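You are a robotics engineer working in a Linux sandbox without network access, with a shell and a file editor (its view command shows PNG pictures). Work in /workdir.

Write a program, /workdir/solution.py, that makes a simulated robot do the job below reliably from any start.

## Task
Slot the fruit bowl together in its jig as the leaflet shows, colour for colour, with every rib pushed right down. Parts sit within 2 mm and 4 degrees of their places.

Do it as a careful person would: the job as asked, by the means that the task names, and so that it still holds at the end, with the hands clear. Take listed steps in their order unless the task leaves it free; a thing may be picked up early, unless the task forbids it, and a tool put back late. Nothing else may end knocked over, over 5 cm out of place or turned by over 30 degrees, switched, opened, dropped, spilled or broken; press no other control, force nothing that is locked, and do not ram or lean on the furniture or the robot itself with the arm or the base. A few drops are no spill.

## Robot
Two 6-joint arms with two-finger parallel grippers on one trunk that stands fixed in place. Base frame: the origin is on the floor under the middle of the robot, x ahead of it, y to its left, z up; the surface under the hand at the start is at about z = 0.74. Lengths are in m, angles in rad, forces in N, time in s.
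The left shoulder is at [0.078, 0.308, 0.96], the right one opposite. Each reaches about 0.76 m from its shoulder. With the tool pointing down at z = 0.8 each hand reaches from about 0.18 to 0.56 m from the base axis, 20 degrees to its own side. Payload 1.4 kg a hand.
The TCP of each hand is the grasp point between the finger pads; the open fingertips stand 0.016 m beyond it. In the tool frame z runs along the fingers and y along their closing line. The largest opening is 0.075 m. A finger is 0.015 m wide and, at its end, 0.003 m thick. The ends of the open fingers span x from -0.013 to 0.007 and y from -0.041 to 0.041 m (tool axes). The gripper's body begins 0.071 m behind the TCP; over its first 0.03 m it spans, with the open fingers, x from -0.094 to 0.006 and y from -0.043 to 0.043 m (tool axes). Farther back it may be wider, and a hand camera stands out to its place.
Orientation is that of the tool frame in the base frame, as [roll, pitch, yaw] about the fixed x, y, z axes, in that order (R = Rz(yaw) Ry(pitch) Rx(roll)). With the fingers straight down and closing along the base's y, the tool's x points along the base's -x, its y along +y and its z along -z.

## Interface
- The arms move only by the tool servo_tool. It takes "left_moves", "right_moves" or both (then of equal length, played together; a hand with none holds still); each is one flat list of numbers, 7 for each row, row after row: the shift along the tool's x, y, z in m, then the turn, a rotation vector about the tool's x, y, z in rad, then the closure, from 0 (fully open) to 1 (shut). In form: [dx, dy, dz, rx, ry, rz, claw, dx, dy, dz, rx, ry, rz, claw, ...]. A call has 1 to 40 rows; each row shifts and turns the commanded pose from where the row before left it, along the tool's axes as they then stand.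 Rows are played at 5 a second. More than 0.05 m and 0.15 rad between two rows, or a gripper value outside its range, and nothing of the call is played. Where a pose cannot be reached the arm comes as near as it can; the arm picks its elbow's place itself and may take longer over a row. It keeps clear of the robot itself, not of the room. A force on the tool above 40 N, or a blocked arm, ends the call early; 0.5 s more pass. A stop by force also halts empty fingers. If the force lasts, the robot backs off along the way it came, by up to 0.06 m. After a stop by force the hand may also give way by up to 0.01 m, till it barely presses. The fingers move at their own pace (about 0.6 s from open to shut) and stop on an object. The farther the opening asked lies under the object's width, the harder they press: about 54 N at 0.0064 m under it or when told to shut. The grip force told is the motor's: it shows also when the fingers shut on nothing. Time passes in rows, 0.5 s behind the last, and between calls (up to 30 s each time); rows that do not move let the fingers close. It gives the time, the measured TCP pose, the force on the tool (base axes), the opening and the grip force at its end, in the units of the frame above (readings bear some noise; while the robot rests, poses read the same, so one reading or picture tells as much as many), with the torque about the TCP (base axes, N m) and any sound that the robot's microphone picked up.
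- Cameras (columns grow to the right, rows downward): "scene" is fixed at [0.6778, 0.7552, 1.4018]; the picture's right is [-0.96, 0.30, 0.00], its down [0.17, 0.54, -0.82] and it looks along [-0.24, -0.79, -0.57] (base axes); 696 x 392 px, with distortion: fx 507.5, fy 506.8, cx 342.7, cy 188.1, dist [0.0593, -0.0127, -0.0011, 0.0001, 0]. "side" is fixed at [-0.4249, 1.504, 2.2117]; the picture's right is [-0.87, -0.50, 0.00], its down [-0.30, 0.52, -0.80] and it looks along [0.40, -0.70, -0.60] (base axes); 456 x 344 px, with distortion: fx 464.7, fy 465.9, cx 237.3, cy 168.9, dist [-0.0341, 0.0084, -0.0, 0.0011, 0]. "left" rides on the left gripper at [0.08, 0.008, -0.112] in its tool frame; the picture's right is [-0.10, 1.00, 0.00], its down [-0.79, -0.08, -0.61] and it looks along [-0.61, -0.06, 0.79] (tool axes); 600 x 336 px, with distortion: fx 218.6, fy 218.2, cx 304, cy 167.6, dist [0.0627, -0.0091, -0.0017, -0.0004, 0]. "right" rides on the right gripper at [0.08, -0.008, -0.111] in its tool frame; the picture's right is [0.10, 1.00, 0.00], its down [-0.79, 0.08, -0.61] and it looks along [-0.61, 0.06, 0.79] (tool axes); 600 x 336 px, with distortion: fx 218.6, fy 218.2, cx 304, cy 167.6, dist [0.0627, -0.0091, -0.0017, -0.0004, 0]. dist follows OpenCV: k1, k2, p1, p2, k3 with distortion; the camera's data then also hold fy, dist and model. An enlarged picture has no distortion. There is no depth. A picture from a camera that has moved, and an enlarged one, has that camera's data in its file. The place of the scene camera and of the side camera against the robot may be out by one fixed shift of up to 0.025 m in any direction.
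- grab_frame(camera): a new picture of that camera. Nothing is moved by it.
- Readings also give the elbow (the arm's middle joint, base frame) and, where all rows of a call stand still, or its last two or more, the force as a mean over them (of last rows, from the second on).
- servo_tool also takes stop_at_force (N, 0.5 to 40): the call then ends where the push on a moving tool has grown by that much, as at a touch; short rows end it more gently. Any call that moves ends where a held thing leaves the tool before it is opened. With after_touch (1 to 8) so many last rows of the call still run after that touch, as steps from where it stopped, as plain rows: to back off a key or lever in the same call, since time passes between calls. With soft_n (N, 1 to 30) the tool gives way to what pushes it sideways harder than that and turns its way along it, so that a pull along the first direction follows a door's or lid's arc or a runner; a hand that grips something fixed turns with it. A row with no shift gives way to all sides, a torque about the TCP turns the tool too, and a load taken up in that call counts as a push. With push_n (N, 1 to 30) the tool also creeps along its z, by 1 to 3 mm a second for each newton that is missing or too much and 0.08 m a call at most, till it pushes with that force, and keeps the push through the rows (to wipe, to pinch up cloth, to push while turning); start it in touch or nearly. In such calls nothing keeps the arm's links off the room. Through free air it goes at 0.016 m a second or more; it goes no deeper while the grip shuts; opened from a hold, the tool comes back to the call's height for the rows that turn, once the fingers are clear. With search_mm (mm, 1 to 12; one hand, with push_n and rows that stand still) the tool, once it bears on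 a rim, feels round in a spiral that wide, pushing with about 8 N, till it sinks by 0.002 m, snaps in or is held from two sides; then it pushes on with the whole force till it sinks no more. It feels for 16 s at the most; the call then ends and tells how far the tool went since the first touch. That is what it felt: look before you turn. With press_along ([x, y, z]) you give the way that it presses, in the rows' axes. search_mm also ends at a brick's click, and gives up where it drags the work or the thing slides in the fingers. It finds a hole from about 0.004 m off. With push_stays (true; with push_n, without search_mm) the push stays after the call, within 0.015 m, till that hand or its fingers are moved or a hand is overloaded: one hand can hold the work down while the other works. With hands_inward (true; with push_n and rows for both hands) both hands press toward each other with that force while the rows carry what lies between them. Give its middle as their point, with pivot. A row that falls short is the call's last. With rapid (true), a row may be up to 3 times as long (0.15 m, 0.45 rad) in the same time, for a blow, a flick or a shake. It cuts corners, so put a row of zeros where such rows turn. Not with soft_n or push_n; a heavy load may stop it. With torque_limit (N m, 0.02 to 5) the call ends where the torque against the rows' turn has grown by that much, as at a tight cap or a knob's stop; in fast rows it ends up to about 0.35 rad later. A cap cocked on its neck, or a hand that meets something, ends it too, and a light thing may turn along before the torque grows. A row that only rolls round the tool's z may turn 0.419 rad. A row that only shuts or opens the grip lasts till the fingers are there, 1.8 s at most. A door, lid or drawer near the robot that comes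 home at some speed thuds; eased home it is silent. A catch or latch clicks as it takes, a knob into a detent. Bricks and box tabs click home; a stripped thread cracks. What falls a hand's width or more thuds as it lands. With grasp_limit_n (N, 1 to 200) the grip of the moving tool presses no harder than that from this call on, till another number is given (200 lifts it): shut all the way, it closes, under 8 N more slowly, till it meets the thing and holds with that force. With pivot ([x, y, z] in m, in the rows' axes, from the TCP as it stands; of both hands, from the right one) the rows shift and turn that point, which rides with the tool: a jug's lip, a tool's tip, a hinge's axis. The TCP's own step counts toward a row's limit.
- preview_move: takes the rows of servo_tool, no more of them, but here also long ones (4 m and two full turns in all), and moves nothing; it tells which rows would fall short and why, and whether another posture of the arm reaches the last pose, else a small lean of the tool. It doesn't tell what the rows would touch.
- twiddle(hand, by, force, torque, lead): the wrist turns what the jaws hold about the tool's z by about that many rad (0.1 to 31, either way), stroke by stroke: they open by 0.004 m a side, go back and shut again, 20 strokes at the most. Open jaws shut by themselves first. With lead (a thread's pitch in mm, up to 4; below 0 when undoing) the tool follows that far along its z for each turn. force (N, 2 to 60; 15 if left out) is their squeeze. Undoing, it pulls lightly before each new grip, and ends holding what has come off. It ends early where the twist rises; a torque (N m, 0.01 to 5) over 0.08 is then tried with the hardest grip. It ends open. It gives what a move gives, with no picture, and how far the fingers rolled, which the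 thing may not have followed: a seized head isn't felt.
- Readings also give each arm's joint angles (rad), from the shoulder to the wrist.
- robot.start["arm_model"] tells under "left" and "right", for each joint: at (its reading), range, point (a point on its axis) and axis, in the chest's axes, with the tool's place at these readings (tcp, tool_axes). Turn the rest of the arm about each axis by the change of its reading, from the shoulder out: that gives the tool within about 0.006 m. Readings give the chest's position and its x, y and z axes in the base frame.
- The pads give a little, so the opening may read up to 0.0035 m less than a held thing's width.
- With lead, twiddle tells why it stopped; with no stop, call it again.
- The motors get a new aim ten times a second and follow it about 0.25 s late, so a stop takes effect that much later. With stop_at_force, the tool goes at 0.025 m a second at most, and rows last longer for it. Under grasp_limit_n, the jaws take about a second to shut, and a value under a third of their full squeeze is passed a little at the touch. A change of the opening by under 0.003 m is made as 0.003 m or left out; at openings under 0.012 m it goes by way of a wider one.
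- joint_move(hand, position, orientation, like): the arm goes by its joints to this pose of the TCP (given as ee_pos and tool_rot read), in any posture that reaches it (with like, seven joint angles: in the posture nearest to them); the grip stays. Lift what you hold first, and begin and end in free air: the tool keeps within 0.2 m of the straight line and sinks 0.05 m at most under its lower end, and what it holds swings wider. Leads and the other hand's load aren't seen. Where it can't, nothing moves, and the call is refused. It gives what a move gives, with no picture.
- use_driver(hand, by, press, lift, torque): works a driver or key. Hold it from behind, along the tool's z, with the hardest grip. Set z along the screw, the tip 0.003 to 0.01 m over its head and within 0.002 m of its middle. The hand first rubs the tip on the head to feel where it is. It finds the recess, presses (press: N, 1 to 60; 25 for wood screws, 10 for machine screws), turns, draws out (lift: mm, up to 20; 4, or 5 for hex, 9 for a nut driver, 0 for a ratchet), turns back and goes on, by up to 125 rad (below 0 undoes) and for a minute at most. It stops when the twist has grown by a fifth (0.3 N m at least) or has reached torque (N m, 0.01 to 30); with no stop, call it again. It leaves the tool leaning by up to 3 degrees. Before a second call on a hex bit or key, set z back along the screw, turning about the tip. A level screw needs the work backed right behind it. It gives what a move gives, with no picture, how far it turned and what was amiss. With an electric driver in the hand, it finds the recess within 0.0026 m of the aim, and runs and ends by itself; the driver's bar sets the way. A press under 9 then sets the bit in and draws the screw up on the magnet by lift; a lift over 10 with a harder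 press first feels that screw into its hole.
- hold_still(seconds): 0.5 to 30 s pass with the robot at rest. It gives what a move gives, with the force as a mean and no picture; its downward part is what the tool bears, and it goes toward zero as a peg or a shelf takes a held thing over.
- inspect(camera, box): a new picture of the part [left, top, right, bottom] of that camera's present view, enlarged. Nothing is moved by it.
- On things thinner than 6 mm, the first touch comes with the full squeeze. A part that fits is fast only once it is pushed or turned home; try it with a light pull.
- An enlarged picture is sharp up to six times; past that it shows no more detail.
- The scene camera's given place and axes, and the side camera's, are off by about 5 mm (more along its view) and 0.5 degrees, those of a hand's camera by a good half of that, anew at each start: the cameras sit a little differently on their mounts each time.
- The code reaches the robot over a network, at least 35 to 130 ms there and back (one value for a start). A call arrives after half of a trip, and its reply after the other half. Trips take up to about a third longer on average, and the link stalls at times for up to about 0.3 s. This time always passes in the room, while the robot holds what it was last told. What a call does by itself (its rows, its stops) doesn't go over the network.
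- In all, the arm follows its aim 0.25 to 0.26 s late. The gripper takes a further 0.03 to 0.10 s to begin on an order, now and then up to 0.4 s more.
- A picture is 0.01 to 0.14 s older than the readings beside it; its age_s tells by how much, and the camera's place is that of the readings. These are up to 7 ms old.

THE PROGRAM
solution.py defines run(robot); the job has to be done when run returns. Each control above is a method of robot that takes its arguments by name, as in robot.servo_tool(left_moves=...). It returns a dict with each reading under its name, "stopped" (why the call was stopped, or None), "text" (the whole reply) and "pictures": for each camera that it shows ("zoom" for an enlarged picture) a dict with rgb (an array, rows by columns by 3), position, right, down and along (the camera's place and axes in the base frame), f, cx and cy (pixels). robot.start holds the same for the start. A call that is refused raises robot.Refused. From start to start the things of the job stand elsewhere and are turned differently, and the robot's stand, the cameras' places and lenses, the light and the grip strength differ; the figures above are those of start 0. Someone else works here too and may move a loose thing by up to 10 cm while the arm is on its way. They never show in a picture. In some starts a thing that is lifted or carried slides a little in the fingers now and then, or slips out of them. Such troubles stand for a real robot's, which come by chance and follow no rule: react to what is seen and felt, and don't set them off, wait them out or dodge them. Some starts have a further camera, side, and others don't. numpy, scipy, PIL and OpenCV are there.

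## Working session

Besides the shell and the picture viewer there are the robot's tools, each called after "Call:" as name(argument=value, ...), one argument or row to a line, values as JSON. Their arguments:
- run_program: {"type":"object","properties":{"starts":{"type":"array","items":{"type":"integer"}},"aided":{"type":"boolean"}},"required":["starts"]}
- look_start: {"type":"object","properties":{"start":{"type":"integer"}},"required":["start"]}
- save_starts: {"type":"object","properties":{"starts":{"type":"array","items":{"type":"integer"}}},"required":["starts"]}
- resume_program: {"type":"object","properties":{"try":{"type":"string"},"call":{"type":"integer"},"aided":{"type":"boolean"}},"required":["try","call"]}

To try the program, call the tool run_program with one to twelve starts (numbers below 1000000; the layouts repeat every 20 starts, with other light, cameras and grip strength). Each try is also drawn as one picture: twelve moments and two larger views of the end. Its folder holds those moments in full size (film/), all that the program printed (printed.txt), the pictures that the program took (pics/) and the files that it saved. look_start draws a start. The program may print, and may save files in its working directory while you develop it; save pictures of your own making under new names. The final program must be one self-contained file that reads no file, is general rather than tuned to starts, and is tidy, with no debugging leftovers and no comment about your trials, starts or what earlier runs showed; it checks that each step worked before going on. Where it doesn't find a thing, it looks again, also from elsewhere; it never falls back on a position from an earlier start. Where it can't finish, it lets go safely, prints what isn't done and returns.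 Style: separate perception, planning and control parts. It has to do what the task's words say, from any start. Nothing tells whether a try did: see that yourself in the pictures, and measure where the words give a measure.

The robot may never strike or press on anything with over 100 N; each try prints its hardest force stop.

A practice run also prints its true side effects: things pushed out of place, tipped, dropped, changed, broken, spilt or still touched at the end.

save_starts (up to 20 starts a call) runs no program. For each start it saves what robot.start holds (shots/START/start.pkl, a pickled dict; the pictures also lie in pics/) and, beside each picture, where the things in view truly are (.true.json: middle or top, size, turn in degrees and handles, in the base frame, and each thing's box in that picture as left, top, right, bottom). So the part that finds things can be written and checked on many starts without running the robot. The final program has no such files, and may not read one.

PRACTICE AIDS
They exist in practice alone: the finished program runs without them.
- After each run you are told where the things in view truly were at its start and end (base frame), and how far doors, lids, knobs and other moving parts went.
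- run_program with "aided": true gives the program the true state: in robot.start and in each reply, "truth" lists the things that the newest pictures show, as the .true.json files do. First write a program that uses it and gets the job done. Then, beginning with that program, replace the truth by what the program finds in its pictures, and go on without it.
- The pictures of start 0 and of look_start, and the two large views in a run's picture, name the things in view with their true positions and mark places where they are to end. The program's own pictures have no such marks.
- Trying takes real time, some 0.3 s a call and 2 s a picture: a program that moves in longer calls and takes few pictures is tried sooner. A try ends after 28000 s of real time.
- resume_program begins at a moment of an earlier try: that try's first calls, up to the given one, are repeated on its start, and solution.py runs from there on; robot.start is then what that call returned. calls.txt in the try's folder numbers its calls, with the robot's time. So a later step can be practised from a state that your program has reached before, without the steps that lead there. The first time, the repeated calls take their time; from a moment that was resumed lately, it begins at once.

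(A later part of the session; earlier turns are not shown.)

```bash
cd /workdir && python3 build.py final && wc -l src/*.py solution.py && cat build.py && cat devtail.py && cat exp/saw.py
```

```text
   131 src/a_head.py
   166 src/b_kit.py
   268 src/c_fit.py
   209 src/d_search.py
   152 src/e_chain.py
   222 src/e_scene.py
   444 src/f_plan.py
   147 src/g_control.py
   446 src/h_job.py
  2150 solution.py
  4335 total
import glob,sys,re,os
src=''.join(open(f).read() for f in sorted(glob.glob('/workdir/src/*.py')))
if 'final' in sys.argv:
    src=''.join(l for l in src.splitlines(True) if not re.match(r'\s*(note|keep)\(',l))
else:
    src+=open('/workdir/devtail.py').read()+'\n'.join(open(a).read() if os.path.exists(a) else a for a in sys.argv[1:])+'\n'
compile(src,'solution.py','exec')
open('/workdir/solution.py','w').write(src)

# ---- development only ----
import pickle as _pk, time as _time, traceback as _tb, json as _js
np.set_printoptions(precision=1,suppress=True,linewidth=220,floatmode='fixed')
U6=sigma(1,1)
_LOG=[];_N=dict(call=0,pics=0,t0=_time.time(),wait=0.0)
RESUME=None
def note(*a):
    with open('log.txt','a') as f: print('%4d'%_N['call'],*[np.round(x,2).tolist() if isinstance(x,np.ndarray) and x.size and np.abs(x).max()<1.01 and len(x)<6 else x for x in a],file=f)
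def _overlay(view,m,sc):
    im=np.clip(view.rgb,0,255).astype(np.uint8)[:,:,::-1].copy()
    for p,s in zip(np.round(m.pixels).astype(int),sc): im[p[1],p[0]]=(0,255,0) if s>0.4 else (255,0,255)
    return im
def _state(job):
    A=job.hands
    return dict(call=_N['call'],eyes={m.side:m.eye.pose for m in A},q={m.side:m.q for m in A},aim={m.side:m.aim for m in A},play={m.side:m.calibration.play for m in A},
            state={m.side:m.calibration.state.copy() for m in A},cov={m.side:m.calibration.covariance.astype(np.float32) for m in A},lag={m.side:m.lag.copy() for m in A},
            opening={m.side:m.opening for m in A},held={m.side:job.ribs.index(m.rib) if m.rib else None for m in A},
            ribs=[(r.pattern.name,r.pose) for r in job.ribs],lost=[r.lost for r in job.ribs],width={m.side:m.width for m in A},jig=job.jig.pose if job.jig else None,racks={k:r.pose for k,r in job.racks.items()},seated={job.ribs.index(r):s for r,s in job.seats.items()})
def keep(tag,*a):
    if tag=='play':
        arm,r=a;_LOG.append(dict(tag=tag,call=_N['call'],side=arm.side,q=arm.q,aim=arm.aim,angles=arm.angles,F=r[arm.side+'_ft_force'],tq=r[arm.side+'_wrist_torque'],w=arm.width,opening=arm.opening,t=r['t']))
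    if tag in('before','after','mark'): _LOG.append(dict(_state(a[0]),tag=tag))
    if tag=='stills':
        _pk.dump((_state(a[0]),a[0].ribs.index(a[2]),[dict(rgb=np.clip(v.rgb.round(),0,255).astype(np.uint8),valid=np.packbits(v.valid),eye=v.eye.pose,focal=v.focal,centre=v.centre,zoom=v.zoom) for v in a[1]],_N.get('truth')),open('stills%04d.pkl'%_N['call'],'wb'))
    if tag=='after':
        fit=a[2];ims=[_overlay(m.view,m,s) for m,s in zip(fit.marks,fit.scores)]
        ims=[cv2.copyMakeBorder(i,0,max(j.shape[0] for j in ims)-i.shape[0],0,0,0) for i in ims]
        if ims: cv2.imwrite('look%04d.jpg'%_N['call'],np.hstack(ims),[cv2.IMWRITE_JPEG_QUALITY,85])
class _Robot:
    def __init__(s,r): s._r=r;s.start=r.start;s.Refused=r.Refused
    def __getattr__(s,n):
        def f(**k):
            t=_time.time()
            try: r=getattr(s._r,n)(**k)
            except s.Refused as e: note('REFUSED',n,str(e)[:150]);raise
            _N['wait']+=_time.time()-t;_N['call']+=1;_N['pics']+=n in('grab_frame','inspect')
            if r.get('truth'): _N['truth']=r['truth']
            if n=='preview_move' and 'fall short' in r['text']: note('PREVIEW',r['text'][:300])
            if r.get('stopped'): note('STOPPED',r['stopped'])
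            if n=='servo_tool':
                extra=[l for l in r['text'].split('\n') if not l.startswith(('t:','left_','right_','chest','left joints allow','right joints allow'))]
                if extra: note('TEXT',extra)
            return r
        return f
def _restore(robot,folder,call):
    start,log=_pk.load(open(folder+'/log.pkl','rb'))
    start=dict(start,pictures={})
    for c in ('left','right','scene'):
        p=_js.load(open(f'{folder}/pics/000_{c}.json')) if 'pictures0' not in start else start['pictures0'][c]
        start['pictures'][c]=dict(p,rgb=np.zeros((336,600,3),np.uint8))
    class F:
        Refused=robot.Refused
        def joint_move(s,**k): return start
    f=F();f.start=start;job=Job(f);job.robot=robot;robot.start=start
    e=[e for e in log if e['tag']!='play' and e['call']<=call][-1]
    PN={p.name:p for p in PATTERNS}
    S=job.scene;R=e['racks'] if isinstance(e['racks'],dict) else dict(zip(KINDS,e['racks']))
    S.jig=Body(jig_solids(),e['jig']);S.racks={k:Body(rack_solids(6 if k=='long' else 7),p) for k,p in R.items()};S.ribs=[Rib(PN[n],p) for n,p in e['ribs']]
    S.seats={S.ribs[k]:s for k,s in e.get('seated',{}).items()}
    for r,l in zip(S.ribs,e.get('lost',[])): r.lost=l
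    for m in job.arms:
        s=m.side;m.width=e['width'][s];m.robot=robot;c=m.calibration
        m.q=c.q=e['q'][s];m.aim=e['aim'][s];c.play=e['play'][s];c.state=e['state'][s].copy();m.opening=e['opening'][s]
        c.covariance=e['cov'][s].astype(float) if 'cov' in e else c.covariance*0.01
        if 'lag' in e: m.lag=e['lag'][s].copy()
        if e['held'][s] is not None: m.rib=S.ribs[e['held'][s]];m.grip=inv(e['eyes'][s])@m.rib.pose
        for p in log:
            if p['tag']=='play' and p['side']==s and e['call']<p['call']<=call: m.q,m.aim,m.opening,m.width=p['q'],p['aim'],p['opening'],p['w'];m.update()
        m.update()
    _N['call']=call
    return job
_run=run
def run(robot):
    r=_Robot(robot)
    try:
        if RESUME: experiment(_restore(r,*RESUME))
        else: _run(r)
    except Exception: note(_tb.format_exc());print(_tb.format_exc()[-400:])
    note('real time',round(_time.time()-_N['t0']),'robot',round(_N['wait']),'pics',_N['pics'])
    st={k:v for k,v in r.start.items() if k!='pictures'};st['pictures0']={c:{k:v for k,v in p.items() if k!='rgb'} for c,p in r.start['pictures'].items()}
    _pk.dump((st,_LOG),open('log.pkl','wb'))
def _way(seat,rows): return [raised(seat,h*MM)@shift(x=x*MM)@spin(Y,p*DEG) for h,x,p in rows]
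def _saw(step,x,p,top=24,end=12):
    return [(28.7,0,0),(top+1,0,0)]+[(h,x*(-1)**k,p*(-1)**k) for k,h in enumerate(np.arange(top,end,-step))]+[(end-1,0,0),(9,0,0)]
_STRAT={'old':(_saw(1.5,1.5,0,22.7,12.6),2),'straight':([(28.7,0,0),(20,0,0),(9,0,0)],2),'saw1.5':(_saw(1.2,1,1.5),3),'saw2.5':(_saw(1.2,0,2.5),4),'saw1x2':(_saw(1.2,2,1),3),'saw2x1.5':(_saw(1.5,1.5,2),3)}
def _cycles(job,arm,seat,focus,rounds):
    rib=arm.rib;res={}
    for name in list(_STRAT)*rounds:
        rows,speed=_STRAT[name]
        if offset(rib,seat)[2]<22*MM:
            arm.move(_way(seat,[(offset(rib,seat)[2]/MM+2,0,0),(23,0,0)])@arm.hold(),4,free=False)
            arm.move(_way(seat,[(23,3,0),(23,-3,0),(23,3,0),(23,-3,0),(23,0,0),(26,0,0)])@arm.hold(),3,free=False)
        error=job.line_up(arm,seat,0,focus)
        kept=nudge(np.clip(error,-2*job.IN_LINE,2*job.IN_LINE)*(1,1,0,1,0,1))@arm.hold();before=arm.pinch()
        arm.move([p@kept for p in _way(seat,rows)],speed,free=False)
        with contextlib.suppress(Trouble): job.look(job.arms,focus=focus,loaded=True)
        e=gap(seat,rib.pose);res.setdefault(name,[]).append('%.0f/%.1f'%(e[2]/MM,e[4]/DEG))
        note('TRIAL',name,e/U6,'slid',gap(before,arm.pinch())[[0,2,4]]/U6[[0,2,4]])
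    for k,v in res.items(): print(k,*v)
def experiment(job):
    arm=job.holder();rib=arm.rib
    seat=facing(min((s for p,s in job.scene.vacancies()),key=lambda s:np.linalg.norm(s[:2,3]-rib.pose[:2,3])),rib)
    focus=job.bowl_focus(rib.points(seat),rib.points(raised(seat,0.053)))
    _cycles(job,arm,seat,focus,5)
```

```bash
cd /workdir && cat src/h_job.py
```

```text
# ======================================================================================
# Control: the job
# ======================================================================================

class Job:
    # Where a hand watches from: heading inward and elevation (degrees), distance (mm).
    WATCH, WATCH_HANDOVER = (52, 36, 350), (40, 30, 330)
    SEARCH = ((5, 62, 360), (35, 45, 380), (70, 58, 360))
    VARIANTS = ((0, 0, 0), (-15, 6, 20), (15, 0, 40))
    APPROACH = 45 * MM
    # How nearly a rib is to be in line with its slots, and how far above its goal it counts as blocked.
    IN_LINE, BLOCKED = sigma((0.7, 0.6, 3.5), (1.2, 0.8, 0.3)), 6 * MM

    def __init__(self, robot):
        self.robot = robot
        self.arms = [Arm(robot, "left"), Arm(robot, "right")]
        self.arms[0].partner, self.arms[1].partner = self.arms[::-1]
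        self.scene = Scene(self.arms)
        self.troubles, self.failed_picks, self.put_off = [], [], []

    def holder(self):
        return next((arm for arm in self.arms if arm.rib), None)

    # ---- moving about and looking ----

    def obstacles(self, arm):
        return np.r_[self.scene.obstacles(arm.rib), arm.partner.body.points()]

    def go(self, arm, goal):
        """Takes a hand to a pose if it has a free way there; says if it had."""
        way = next(filter(arm.can_follow, itertools.islice(ways(arm, goal, self.obstacles(arm)), 8)), None)
        if way is not None:
            arm.follow(way)
        return way is not None

    def travel(self, arm, goal):
        """Takes a hand to a pose; an empty partner makes room if need be."""
        other = arm.partner
        if not (self.go(arm, goal) or not other.rib and self.go(other, rest_pose(other)) and self.go(arm, goal)):
            raise Trouble(f"the {arm.side} hand has no free way")

    def rest(self, arm):
        if np.linalg.norm(gap(arm.body.pose, rest_pose(arm))[:3]) > 30 * MM:
            self.travel(arm, rest_pose(arm))

    def face(self, arm, viewpoint, target=None, normal=None):
        """Takes an empty hand to where its camera sees the target, or else the jig."""
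        target = self.scene.jig.pose[:3, 3] if target is None else target
        goal = vantage(arm, target, self.obstacles(arm), *viewpoint, normal)
        if goal is None:
            raise Trouble(f"the {arm.side} hand has no place to look from")
        self.travel(arm, goal)
        if arm.opening < WIDEST:
            arm.set_opening(WIDEST)

    def look(self, arms, loose=(), focus=None, loaded=False):
        """Takes pictures with these hands and brings the scene up to date; gives the views and their fit."""
        views = [arm.view(None if arm.rib else focus) for arm in arms]
        pinches_before = {arm: arm.pinch() for arm in arms if arm.rib}
        fit = self.scene.fix(arms, views, loose, loaded)
        if fit is None:
            raise Trouble("the pictures don't show what was expected")
        for arm, before in pinches_before.items():
            if (np.abs(gap(before, arm.pinch())) > sigma(7, 6)).any():
                raise Trouble(f"the {arm.rib.pattern.name} slid in the {arm.side} hand")
        return views, fit

    def bowl_focus(self, *extra):
        return np.concatenate([carry(self.scene.jig.pose, corners(self.scene.jig.solids[1:])), *extra])

    # ---- finding things ----

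    def jig_sightings(self):
        """Gives the jig as one camera after another shows it, with the hands moved about in between."""
        for spot, inward in ((None, 0), ((0.18, 0.48, 1.0), 0), ((0.28, 0.27, 1.0), 40)):
            for arm in self.arms if spot else []:
                position = np.multiply(spot, (1, arm.outward, 1))
                arm.move(line(arm.body.pose, tool_pose(position, -inward * arm.outward * DEG, inward / 3 * DEG)))
            for camera in [name for name in ("scene", "side") if name in self.robot.start["pictures"]]:
                picture = self.robot.grab_frame(camera=camera)["pictures"][camera]
                yield find_jig(View(picture, Body(pose=camera_pose(picture))), sigma(12, 0.6))
            for arm in self.arms if inward else []:
                yield find_jig(arm.view(), sigma(10, 3))

    def calibrate(self, arm):
        """Looks at the jig from several sides; says if it was seen where it is thought to be."""
        seen = 0
        for viewpoint in ((55, 55, 420), (75, 45, 380), (45, 38, 400)):
            with contextlib.suppress(Trouble):
                self.face(arm, viewpoint)
                seen += self.scene.orient(arm, arm.view())
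        return seen >= 2

    def survey(self):
        scene = self.scene
        for scene.jig in filter(None, self.jig_sightings()):
            if all(self.calibrate(arm) for arm in self.arms):
                break
        else:
            raise Trouble("the jig was not found")
        for (aside, inward), arm in itertools.product(((250, 0), (280, 20), (190, -15), (380, 0)), self.arms):
            if len(scene.racks) < len(KINDS):
                target = scene.jig.pose[:3, 3] + np.array([-15, aside * arm.outward, 0]) * MM
                with contextlib.suppress(Trouble):
                    self.face(arm, (inward, 55, 380), target)
                    (view,), _ = self.look([arm])
                    scene.add_rack(view, target)
        if len(scene.racks) < len(KINDS):
            raise Trouble("the racks of ribs were not found")
        for arm in self.arms:
            self.face(arm, (25, 45, 400), scene.jig.pose[:3, 3] + Y * arm.outward * 90 * MM)
        self.look(self.arms, [(rack, flat(1.5, 0.3)) for rack in scene.racks.values()]
                  + [(rib, sigma((3, 1, 0.2), (1.5, 0.2, 0.4))) for rib in scene.ribs])

    def stills(self, target, viewpoints, focus=None):
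        """Views of the target by each hand in turn, which stay good after the hands have moved on."""
        stills = []
        for arm in self.arms:
            self.rest(arm.partner)
            for viewpoint in viewpoints:
                with contextlib.suppress(Trouble):
                    self.face(arm, viewpoint, target)
                    (view,), _ = self.look([arm], focus=focus)
                    stills.append(view.still([hand.body for hand in self.arms]))
        return stills

    def take_stock(self):
        """Looks over the bowl and the racks; ribs that aren't in their places count as lost."""
        scene, views = self.scene, []
        for aside in (0, 200, -200):
            views += self.stills(carry(scene.jig.pose, Y * aside * MM), self.SEARCH[:2])
        if views:
            ribs = [rib for rib in scene.ribs if not rib.lost]
            fit = Fit(views, scene.things(), [Belief(rib, sigma(1.5, 1)) for rib in ribs], (4, 3, 3))
            note("STOCK", len(views), np.array([fit.support(rib) for rib in ribs]) * 100)
            scene.lose([rib for rib in ribs if fit.belies([rib], None, 0.3)])

    def find_again(self, rib):
        """Looks for a lost rib: first round where it was last, then all over the work place."""
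        scene, views = self.scene, []
        seats = [seat for pattern, seat in scene.vacancies() if pattern is rib.pattern]
        slots = [rack.pose @ slot for rack in scene.racks.values() for slot in rack_slots(len(rack.solids) - 2)]
        hints = np.array([rib.pose] + seats + slots)
        for spot in [rib.middle(), *carry(scene.jig.pose, grid((-50, -200), (0, -300, 300), 0))]:
            views += self.stills(np.r_[spot[:2], TABLE_HEIGHT], self.SEARCH)
            keep("stills", scene, views, rib)
            if views and find_rib(views, scene.things(), rib, hints) > 0.4:
                views += self.stills(rib.middle(), ((25, 58, 320),), rib.points())
                support = Fit(views, scene.things() + [rib], [Belief(rib, sigma(3, 3))], (4, 3, 3)).support(rib)
                note("FOUND", rib.pattern.name, "%.2f" % support, gap(scene.jig.pose, rib.pose)[:3] / MM, Rotation.from_matrix(rib.pose[:3, :3]).as_euler("xyz", degrees=True))
                if support > 0.4:
                    rib.lost = False
                    scene.seats.update((rib, facing(seat, rib)) for seat in seats if is_in_slots(rib, seat))
                    return
        raise Hopeless(f"the {rib.pattern.name} is not to be found")

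    # ---- handling a rib ----

    def close_in(self, arm, rib, grasp, lookers):
        """Slides the open fingers onto their hold and shuts them; backs off again if that doesn't work."""
        try:
            for back in (24 * MM, 0):
                goal = grasp.tool(rib.pose, back)
                arm.move_straight(goal)
                arm.settle(goal, sigma((1.5, 1.2, 1.5), 1.2), 4)
                self.look(lookers)
            error = gap(grasp.tool(rib.pose), arm.body.pose)
            arm.set_opening(0)
            note("grasp", arm.side, error / U6, "width", arm.width, span(rib.pattern, grasp.hold))
            if abs(arm.width - span(rib.pattern, grasp.hold)) > (2 if by_faces(grasp.hold) else 5):
                raise Trouble(f"the {arm.side} hand missed the {rib.pattern.name}")
        except Trouble:
            arm.set_opening(grasp.opening)
            arm.move_straight(grasp.tool(rib.pose, self.APPROACH))
            rib.lost = not self.holder()
            raise
        arm.partner.rib = None
        arm.rib, arm.grip = rib, inv(grasp.hold @ nudge(error * IN_PLANE) @ arm.calibration.mount())
        arm.update()

    def pick_up(self, rib, route):
        choice = route.best_pick(rib, self.failed_picks)
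        if choice is None or len(self.failed_picks) > 3:
            rib.lost, self.failed_picks = True, []
            self.put_off.append(rib)
            raise Trouble(f"the {rib.pattern.name} can't be taken hold of")
        arm, rib.pose, grasp = choice
        note("PICK", rib.pattern.name, arm.side, fingertip(grasp.hold) / MM, grasp.hold[:3, 2], grasp.opening, round(rotvec(grasp.righting[:3, :3])[0] / DEG), "tool", grasp.tool(rib.pose)[:3, 2])
        self.failed_picks.append((arm, grasp.tool(rib.pose)))
        for hand in self.arms:
            hand.take_aim()
        self.rest(arm.partner)
        arm.set_opening(grasp.opening)
        self.travel(arm, grasp.tool(rib.pose, self.APPROACH))
        _, fit = self.look([arm], [(rib, sigma((1, 1, 0.3), (2, 0.3, 0.7)))])
        note("presence %.2f" % fit.support(rib), np.array(fit.tally([rib])), gap(choice[1], rib.pose) / U6)
        if fit.belies([rib], None, 0.25):
            rib.lost = True
            raise Trouble(f"the {rib.pattern.name} is not where it was")
        self.close_in(arm, rib, grasp, [arm])
        if self.scene.row_of(rib) is None:
            arm.rise(30 * MM)
        self.failed_picks.pop()

    def hand_over(self, giver, place, hold):
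        rib, taker, grasp = giver.rib, giver.partner, Grasp(hold, THICKNESS + HANDOVER_PLAY)
        note("HAND OVER", taker.side, fingertip(hold) / MM, gap(shift(*self.scene.jig.pose[:3, 3]), place) / U6)
        self.rest(taker)
        self.travel(giver, place @ giver.hold())
        self.face(taker, self.WATCH_HANDOVER, rib.middle() - Z * 40 * MM, rib.pose[:3, 1])
        self.look(self.arms)
        taker.set_opening(grasp.opening)
        self.travel(taker, grasp.tool(rib.pose, self.APPROACH))
        self.look(self.arms)
        away = inv(giver.hold()) @ backed(giver.hold(), 40 * MM)
        self.close_in(taker, rib, grasp, self.arms)
        giver.let_go(HANDOVER_PLAY)
        giver.move_straight(giver.body.pose @ away, free=False)
        self.rest(giver)

    def put_down(self, arm):
        rib, goal = arm.rib, resting_place(arm, self.obstacles(arm))
        if goal is None:
            raise Trouble(f"there is no place to put the {rib.pattern.name} down")
        note("PUT DOWN", goal[:3, 3] / MM)
        self.travel(arm, raised(goal, 30 * MM))
        arm.move_straight(goal, 5, free=False)
        arm.let_go(PICK_PLAY)
        rib.lost = True
        arm.move_straight(arm.body.pose @ shift(z=-self.APPROACH), 8, free=False)

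    def align(self, arm, goal, focus):
        """Brings the held rib as near as it will come to a pose close by, as both cameras show it; gives the error."""
        for tries in range(5):
            self.look(self.arms, focus=focus)
            error = gap(goal, arm.rib.pose)
            note(" align", error / U6)
            blocked = tries > 0 and error[2] > self.BLOCKED
            if blocked or tries == 4 or (np.abs(error) < (1.3 if tries < 3 else 2.2) * self.IN_LINE).all():
                return error
            arm.settle(goal, self.IN_LINE, 8)

    def watch(self, arm, seat):
        """Has the other hand watch the held rib at a seat; gives the points that its pictures are to show."""
        rib, viewpoint = arm.rib, np.add(self.WATCH, self.VARIANTS[len(self.troubles) % len(self.VARIANTS)])
        first = rib.pattern.entry_heights()[0]
        self.face(arm.partner, viewpoint, seat[:3, 3] + Z * first / 2, seat[:3, 1])
        focus = self.bowl_focus(rib.points(seat), rib.points(raised(seat, first)))
        _, fit = self.look(self.arms, focus=focus, loaded=stands_in(rib, seat))
        gone = [other for other in self.scene.seats if fit.belies([other], None, 0.12)]
        if gone:
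            self.scene.lose(gone)
            raise Trouble(f"the {gone[0].pattern.name} has left its seat")
        return focus

    def draw_out(self, arm, row):
        """Lifts the held rib out of a row of slots. It is levelled first, since a cocked rib drags others along."""
        focus, error = self.watch(arm, row), gap(row, arm.rib.pose)
        note("DRAW OUT", error / U6)
        row, clear = row @ shift(x=error[0] * (abs(error[0]) > 4 * MM)), arm.rib.pattern.entry_heights()[0] + 5 * MM
        for height in np.arange(max(0, error[2]), clear, 15 * MM):
            arm.move_straight(raised(row, height) @ arm.hold(), 4, free=False)
            self.align(arm, raised(row, height), focus)
        arm.rise(30 * MM)

    def line_up(self, arm, seat, lean, focus):
        """Brings the held rib to the mouth of its slots, lifting it no more than need be; gives the error left."""
        first, gate = arm.rib.pattern.entry_heights()
        heights = [first, gate] if offset(arm.rib, seat)[2] > gate + 3 * MM else [gate]
        for height in heights:
            goal, free = leaning(seat, height + 4 * MM, lean), not stands_in(arm.rib, seat)
            arm.move_straight(goal @ arm.hold(), 8 if free else 4, free)
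            error = self.align(arm, goal, focus)
            if error[2] > self.BLOCKED:
                break
        return error

    def set_in(self, arm, seat, lean):
        """Lowers the held rib into its slots and lets go once it is seen to be in."""
        rib, pattern = arm.rib, arm.rib.pattern
        first, gate = pattern.entry_heights()
        note("SET IN lean", lean / DEG, arm.calibration.posture(leaning(seat, gate, lean) @ arm.hold())[0] * 100)
        if not stands_in(rib, seat):
            self.travel(arm, leaning(seat, first + 25 * MM, lean) @ arm.hold())
        focus = self.watch(arm, seat)
        for tries in range(5):
            if is_in_slots(rib, seat):
                high, error = offset(rib, seat)[2] + 3 * MM, np.zeros(6)
            else:
                high, error = gate + 2 * MM, self.line_up(arm, seat, lean, focus)
            if error[2] > self.BLOCKED:
                continue
            # What is left of the error is kept: to reverse a joint on the way down would do more harm.
            kept = nudge(np.clip(error, -2 * self.IN_LINE, 2 * self.IN_LINE) * (1, 1, 0, 1, 0, 1)) @ arm.hold()
            low = max(release_height(pattern, seat @ arm.hold(), self.scene.obstacles(rib)), 3 * MM if lean else 0)
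            way = way_in(pattern, seat, lean, high, low - min(tries, 2) * 3 * MM, (0, 1.5, 2, 2.5, 3)[tries] * MM)
            arm.move([pose @ kept for pose in way], 2 if tries or pattern.blunt_height() else 4, free=False)
            self.look(self.arms, focus=focus, loaded=True)
            error = gap(seat, rib.pose)
            note("down", tries, "low", round(low / MM), error / U6)
            if error[2] + 0.05 * abs(error[4]) < pattern.safe_height():
                arm.play([(arm.aim + arm.q) / 2])
                arm.let_go(RELEASE_PLAY)
                self.scene.seats[rib] = seat
                arm.rise(35 * MM)
                return
        raise Trouble(f"the {pattern.name} does not go into its slots")

    def bring(self, rib, seat):
        """Takes the rib from where it is, in a hand or not, to its seat."""
        route = Route(self.arms, rib.pattern, seat, self.scene.jig, self.scene.obstacles(rib))
        if not self.holder():
            self.pick_up(rib, route)
        for _ in range(4):
            arm = self.holder()
            action, *details = route.next_step(arm, arm.hold())
            row = self.scene.row_of(rib)
            if row is not None and not (action == "set in" and np.allclose(row, details[0])):
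                self.draw_out(arm, row)
            if action == "set in":
                return self.set_in(arm, *details)
            if action is None:
                break
            self.hand_over(arm, *details)
        self.put_down(self.holder())
        raise Trouble(f"no hold on the {rib.pattern.name} led to its seat")

    def press(self, rib):
        """Pushes a rib that stands proud down with shut fingertips."""
        choice = pressing_pose(self.arms, rib, self.scene.obstacles(rib))
        if choice is None:
            raise Trouble(f"the {rib.pattern.name} can't be pressed")
        arm, tool = choice
        touch = carry(inv(rib.pose), fingertip(tool))
        depth = min(fingertip(tool)[2] - self.scene.seats[rib][2, 3] - touch[2], 15 * MM) + 12 * MM
        note("PRESS", rib.pattern.name, arm.side, touch / MM, depth / MM)
        self.rest(arm.partner)
        self.travel(arm, raised(tool, 30 * MM))
        arm.set_opening(0)
        arm.move_straight(raised(tool, 8 * MM))
        for _ in range(2):
            self.look([arm])
            arm.settle(raised(tool, 8 * MM), sigma((2, 0.8, 2), 1.5), 3)
        arm.move_straight(raised(tool, -depth), 3, free=False)
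        arm.move_straight(raised(tool, 30 * MM), 8, free=False)

    def check_bowl(self, in_view):
        """Sees that the ribs set in so far are right down, pressing if need be; gives those that aren't."""
        seats = self.scene.seats
        for presses_left in (3, 2, 1, 0):
            for arm in [] if in_view else self.arms:
                self.face(arm, self.WATCH)
            focus = self.bowl_focus(*(rib.points(seat) for rib, seat in seats.items()))
            strays = self.scene.strays([arm.view(focus) for arm in self.arms])
            if strays is None:
                raise Trouble("the bowl is not seen")
            proud = [rib for rib, support in strays.items() if support > 0.3 and is_in_slots(rib, seats[rib])]
            if not presses_left or not strays or not (proud or in_view):
                self.scene.lose(set(strays) - set(proud))
                return list(strays)
            if not in_view:
                self.press(proud[0])
            in_view = False

    # ---- the whole job ----

    def free_hand(self):
        """Lets go of a rib that is still held: where it is if it stands in slots, else on the table."""
        arm = self.holder()
        if arm and self.scene.row_of(arm.rib) is None:
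            self.put_down(arm)
        elif arm:
            arm.rib.lost = True
            arm.let_go(RELEASE_PLAY)
            arm.rise(35 * MM)

    def recover(self):
        """Takes empty hands aside and finds lost ribs. After the same trouble three times, it doubts all the ribs."""
        afresh = self.troubles.count(self.troubles[-1]) % 3 == 0
        if afresh or any(rib.lost for rib in self.scene.ribs):
            self.free_hand()
        for arm in self.arms:
            if not arm.rib:
                if arm.opening == 0:
                    arm.let_go(RELEASE_PLAY)
                self.rest(arm)
        if afresh:
            self.take_stock()
        for rib in self.scene.ribs:
            if rib.lost:
                self.find_again(rib)

    def fill(self, count):
        """Works till so many ribs are in the bowl and the last is right down; gives earlier ones that are not."""
        scene, self.troubles, self.failed_picks, self.put_off = self.scene, [], [], []
        unsettled = False
        while len(self.troubles) < 15:
            keep("mark", scene)
            try:
                if unsettled:
                    self.recover()
                unsettled, adding = False, len(scene.seats) < count
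                if adding:
                    self.bring(*next_task(scene, self.put_off))
                last = list(scene.seats)[-1]
                strays = self.check_bowl(in_view=adding)
                if last in strays:
                    scene.seats.pop(last, None)
                unseated = [rib for rib in strays if rib not in scene.seats]
                if unseated:
                    raise Trouble(f"the {unseated[0].pattern.name} is not right down")
                if len(scene.seats) >= count:
                    return strays
            except Trouble as trouble:
                print(f"Trying again: {trouble}.")
                note("TROUBLE", trouble)
                self.troubles.append(str(trouble))
                unsettled = True
        raise Hopeless(self.troubles[-1])

    def assemble(self):
        self.survey()
        for count in range(len(self.scene.ribs)):
            self.fill(count + 1)
        strays = self.fill(len(self.scene.ribs))
        if strays:
            raise Hopeless("not right down: " + ", ".join(rib.pattern.name for rib in strays))

    def withdraw(self):
        """Lets go of what a hand still holds, and takes both hands aside."""
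        with contextlib.suppress(Trouble, self.robot.Refused):
            self.free_hand()
        for arm in self.arms if self.scene.jig else []:
            with contextlib.suppress(Trouble, self.robot.Refused):
                self.rest(arm)


def run(robot):
    job = Job(robot)
    try:
        job.assemble()
        print("The bowl is together, with every rib right down.")
    except (Trouble, Hopeless, robot.Refused) as trouble:
        total = sum(len(pattern.seats()) for pattern in PATTERNS)
        print(f"The bowl is not finished: {trouble}. {len(job.scene.seats)} of its {total} ribs are set in.")
    job.withdraw()
```

```bash
cd /workdir && cat src/a_head.py src/b_kit.py
```

```text
"""Slots the fruit bowl together in its jig.

The file has five parts: geometry, the things of the job, perception, planning and control.
Poses are 4 x 4 matrices in the robot's base frame. A rib's own x runs along it, z points up
and its origin is the middle of its lower edge.
"""
import contextlib
import dataclasses
import functools
import itertools

import cv2
import numpy as np
from scipy.optimize import linear_sum_assignment
from scipy.spatial.transform import Rotation

# ======================================================================================
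# Geometry
# ======================================================================================

MM = 0.001
DEG = np.pi / 180
X, Y, Z = np.eye(3)


def turn(rotvec):
    return cv2.Rodrigues(np.asarray(rotvec, float))[0]


def rotvec(R):
    return Rotation.from_matrix(R).as_rotvec()


def frame(p=(0, 0, 0), R=None):
    T = np.eye(4)
    T[:3, 3] = p
    if R is not None:
        T[:3, :3] = R
    return T


def shift(x=0.0, y=0.0, z=0.0):
    return frame((x, y, z))


def raised(pose, height):
    return shift(z=height) @ pose


def spin(axis, angle):
    return frame(R=turn(axis * angle))


inv = np.linalg.inv
FLIP = spin(Z, np.pi)


def carry(T, points):
    return np.asarray(points) @ np.swapaxes(T[..., :3, :3], -1, -2) + (T[:3, 3] if T.ndim == 2 else T[:, None, :3, 3])


def nudge(step):
    """The pose change made of a shift (first three numbers) and a rotation vector."""
    return frame(step[:3], turn(step[3:]))


def gap(A, B):
    """The step, in the axes of A, that leads from pose A to pose B."""
    D = inv(A) @ B
    return np.concatenate([D[..., :3, 3], rotvec(D[..., :3, :3])], axis=-1)


def line(A, B, mm=20, degrees=5):
    """Poses on the straight way from A to B, B included, no farther apart than this."""
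    step = gap(A, B)
    count = int(max(np.linalg.norm(step[:3]) / (mm * MM), np.linalg.norm(step[3:]) / (degrees * DEG))) + 1
    return [A @ nudge(step * (k + 1) / count) for k in range(count)]


def grid(xs, ys, zs):
    """All points with these coordinates (mm)."""
    return np.stack(np.meshgrid(xs, ys, zs, indexing="ij"), -1).reshape(-1, 3) * MM


def sigma(mm, degrees):
    return np.r_[np.broadcast_to(mm, 3) * MM, np.broadcast_to(degrees, 3) * DEG]


class Solid:
    """A flat outline in x and z (counter-clockwise), drawn out along y, with points sampled on its edges."""

    def __init__(self, outline, thickness, colour=np.zeros((2, 3)), place=np.eye(4), spacing=2.5 * MM):
        n = len(outline)
        this, after = np.arange(n), (np.arange(n) + 1) % n
        front = np.c_[outline[:, 0], np.full(n, -thickness / 2), outline[:, 1]]
        self.corners = carry(place, np.r_[front, front + thickness * Y])
        run = front[after] - front
        rim = np.cross(Y, run / np.linalg.norm(run, axis=1)[:, None])
        self.normals = np.r_[rim, [-Y, Y]] @ place[:3, :3].T
        self.faces = list(np.c_[this, after, after + n, this + n]) + [this, this + n]
        self.anchor = np.array([face[0] for face in self.faces])
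        self.levels = (self.normals * self.corners[self.anchor]).sum(1, keepdims=True)
        self.colour = np.asarray(colour, float)
        edges = [(i + side * n, after[i] + side * n, i, n + side) for i in this for side in (0, 1)]
        edges += [(after[i], after[i] + n, i, after[i]) for i in this if rim[i] @ rim[after[i]] < 0.9]
        rows, parts = [], []
        for edge in edges:
            count = int(np.linalg.norm(self.corners[edge[1]] - self.corners[edge[0]]) / spacing + 0.4)
            rows += [edge] * count
            parts += [(k + 0.5) / count for k in range(count)]
        rows = np.array(rows)
        start, end = self.corners[rows[:, 0]], self.corners[rows[:, 1]]
        self.points = start + (end - start) * np.array(parts)[:, None]
        self.tangents = (end - start) / np.linalg.norm(end - start, axis=1)[:, None]
        self.beside = rows[:, 2:]

    def distance(self, points):
        """How near these points come to the solid, which must be convex (below 0: inside)."""
        return (self.normals @ points.T - self.levels).max(0).min(initial=1.0)


class Body:
    """Something rigid with a pose. In pictures, bodies that are not `modelled` only hide others."""

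    def __init__(self, solids=(), pose=np.eye(4), modelled=True):
        self.solids, self.pose, self.modelled = list(solids), pose.copy(), modelled

    def points(self, pose=None):
        return carry(self.pose if pose is None else pose, np.concatenate([solid.points for solid in self.solids]))


# ======================================================================================
# The things of the job (lengths in this part are in mm unless multiplied by MM)
# ======================================================================================

TABLE_HEIGHT, TABLE_EDGE = 0.741, 0.2
WORK_MIDDLE = (0.52, 0.0)
PLATE = 8
THICKNESS, SLOT, CHAMFER, PITCH = 6, 6.55, 1.55, 34
COMB_PLACES, COMB_HEIGHT, COMB_FLOOR = (-51, 51), 20, 8.2
RACK_PITCH, RACK_SLOT = 32, 8.4

# The leaflet, step by step: which ribs, and how far from the bowl's middle they stand.
LEAFLET = [("long", "walnut", 17), ("long", "padauk", 51), ("long", "maple", 85),
           ("short", "walnut", 0), ("short", "padauk", 34), ("short", "oak", 68), ("short", "maple", 102)]

# The look of upright and of level faces.
TABLE_COLOUR, GRIPPER_COLOUR = (195, 195, 200), (42, 42, 45)
COLOURS = {"walnut": [(55, 40, 32), (85, 65, 58)], "padauk": [(135, 52, 40), (160, 72, 60)],
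           "oak": [(140, 105, 58), (180, 145, 95)], "maple": [(160, 153, 143), (205, 202, 195)],
           "plate": [(88, 96, 110), (132, 142, 160)], "comb": [(98, 106, 120), (195, 200, 215)]}


def slotted(height, start, end, slots, inward):
    """An edge that follows height(x) from start to end, with chamfered slots given as (x, floor)."""
    points = []
    for middle, floor in list(slots) + [(end + SLOT / 2 + CHAMFER, None)]:
        stop = middle - SLOT / 2 - CHAMFER
        points += [(x, height(x)) for x in np.linspace(start, stop, 2 + int((stop - start) / 5))]
        if floor is not None:
            left, right = middle - SLOT / 2, middle + SLOT / 2
            points += [(left, height(left) + inward * CHAMFER), (left, floor),
                       (right, floor), (right, height(right) + inward * CHAMFER)]
            start = right + CHAMFER
    return points


def outline(lower, upper, half_length, end_height):
    """Joins a lower and an upper edge; the upper corners are chamfered."""
    corner = end_height - CHAMFER
    return np.array(lower + [(half_length, corner)] + upper[::-1] + [(-half_length, corner)]) * MM


def rectangle(left, right, low, high):
    return np.array([(left, low), (right, low), (right, high), (left, high)]) * MM


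class Pattern:
    """One kind of rib: an upright slice of the bowl, `offset` from its middle."""

    def __init__(self, kind, wood, offset):
        self.name, self.kind, self.wood, self.offset = f"{kind} {wood} rib", kind, wood, offset
        self.along, self.across = (140, 124) if kind == "long" else (124, 140)
        self.half_length = end = self.along * (1 - (offset / self.across) ** 3) ** (1 / 3)
        self.crossings = PITCH * (np.arange(-3, 4) if kind == "long" else np.arange(-2.5, 3))
        laps = [(x, (self.top(x) + self.bottom(x)) / 2) for x in self.crossings]
        above, below = (laps, [(x, COMB_FLOOR) for x in COMB_PLACES]) if kind == "long" else ([], laps)
        edge = outline(slotted(self.bottom, -end, end, below, 1),
                       slotted(self.top, CHAMFER - end, end - CHAMFER, above, -1), end, self.top(end))
        self.solid = Solid(edge, THICKNESS * MM, COLOURS[wood])
        lower = [(x, self.bottom(x)) for x in end * np.array([-1, -0.9, -0.75, -0.55, 0.55, 0.75, 0.9, 1])]
        self.hull = Solid(np.array(lower + [(end, self.top(end)), (-end, self.top(end))]) * MM, THICKNESS * MM)

    def radius(self, x):
        return ((abs(x) / self.along) ** 3 + (self.offset / self.across) ** 3) ** (1 / 3)

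    def top(self, x):
        return 30 + 42 * self.radius(x) ** 2.2

    def bottom(self, x):
        return 50.4 * (max(0, self.radius(x) - 0.75) / 0.25) ** 2.14

    def seats(self):
        """Where ribs of this kind belong, in the jig's frame."""
        offsets = sorted({-self.offset * MM, self.offset * MM})
        return [shift(x=d) @ spin(Z, -90 * DEG) if self.kind == "long" else shift(y=d) for d in offsets]

    def entry_heights(self):
        """How high over its seat (m) the rib can first touch, and where it has to be in line both ways."""
        if self.kind == "long":
            return COMB_HEIGHT * MM, (COMB_HEIGHT - COMB_FLOOR) * MM
        height = max(self.top(x) - self.bottom(x) for x in self.crossings)
        return height * MM, height / 2 * MM

    def blunt_height(self):
        """How high over its seat (m) a tooth without a lead-in meets the rib below; None if it has no such tooth."""
        slot = self.crossings[-1]
        tooth = slot + SLOT / 2
        if self.kind == "short" and self.bottom(tooth + CHAMFER) - self.bottom(tooth) > CHAMFER / 2:
            return ((self.top(slot) + self.bottom(slot)) / 2 - self.bottom(tooth + CHAMFER)) * MM
        return None

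    def safe_height(self):
        """How low (m) the rib has to be to be surely in all its slots."""
        gate = self.entry_heights()[1]
        return gate - 3 * MM if self.kind == "long" else min(0.6 * gate, (self.blunt_height() or gate) - 4 * MM)


KINDS = ("long", "short")
PATTERNS = [Pattern(*step) for step in LEAFLET]


class Rib(Body):
    def __init__(self, pattern, pose):
        super().__init__([pattern.solid], pose)
        self.pattern, self.lost = pattern, False

    def middle(self):
        return carry(self.pose, Z * 25 * MM)


def jig_solids():
    """The plate, whose top is the frame's z = 0, and the two combs, which run along x."""
    slots = [(x, COMB_FLOOR) for x in PITCH * np.arange(-2.5, 3)]
    comb = outline([(-104, 0), (104, 0)], slotted(lambda x: COMB_HEIGHT, CHAMFER - 104, 104 - CHAMFER, slots, -1),
                   104, COMB_HEIGHT)
    return [Solid(rectangle(-115, 115, -PLATE, 0), 260 * MM, COLOURS["plate"])] + [
        Solid(comb, THICKNESS * MM, COLOURS["comb"], shift(y=y * MM)) for y in COMB_PLACES]


def rack_slots(count):
    return [shift(y=(k - (count - 1) / 2) * RACK_PITCH * MM) for k in range(count)]


def rack_solids(count):
    """A base, whose top is the frame's z = 0, and blocks with a slot along x between each two."""
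    middles = [slot[1, 3] / MM for slot in rack_slots(count)]
    end = middles[-1] + RACK_SLOT / 2 + 18
    walls = [-end] + [y + side * RACK_SLOT / 2 for y in middles for side in (-1, 1)] + [end]
    return [Solid(rectangle(-50, 50, -PLATE, 0), 2 * end * MM, COLOURS["plate"])] + [
        Solid(rectangle(-36, 36, 0, 11.8), (b - a) * MM, COLOURS["plate"], shift(y=(a + b) / 2 * MM))
        for a, b in zip(walls[::2], walls[1::2])]


WIDEST = 75
FINGERTIP = 16


class Gripper:
    """Convex pieces that enclose the gripper in the tool frame, with the fingers this far apart."""

    FINGER = [([(-15, 7), (6.5, 7), (6.5, 16), (-6, 16)], 4.5), ([(-27, -5), (6.5, -5), (6.5, 7), (-15, 7)], 6.5),
              ([(-42, -20), (6.5, -20), (6.5, -5), (-27, -5)], 12), ([(-57, -35), (6.5, -35), (6.5, -20), (-42, -20)], 18),
              ([(-94, -62), (6.5, -62), (6.5, -35), (-57, -35), (-94, -47)], 23)]
    HOUSING = [(rectangle(-94, 6, -90, -62), 86), (rectangle(-76, -12, -205, -90), 64),
               (rectangle(-12, 80, -130, -114), 24), (rectangle(74, 102, -136, -108), 40)]

    def __init__(self, opening):
        self.fingers = [Solid(np.array(shape) * MM, thick * MM, place=shift(y=side * (opening + thick) / 2 * MM),
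                              spacing=6 * MM) for shape, thick in self.FINGER for side in (-1, 1)]
        self.housing = [Solid(shape, width * MM, spacing=6 * MM) for shape, width in self.HOUSING]
        self.solids = self.fingers + self.housing


gripper = functools.cache(Gripper)


def fingertip(tool):
    return (tool @ shift(z=FINGERTIP * MM))[..., :3, 3]


def by_faces(hold):
    """Whether a tool at this pose in a rib's frame shuts on the rib's faces, and not on its edges."""
    return np.abs(hold[..., 1, 1]) > 0.7
```

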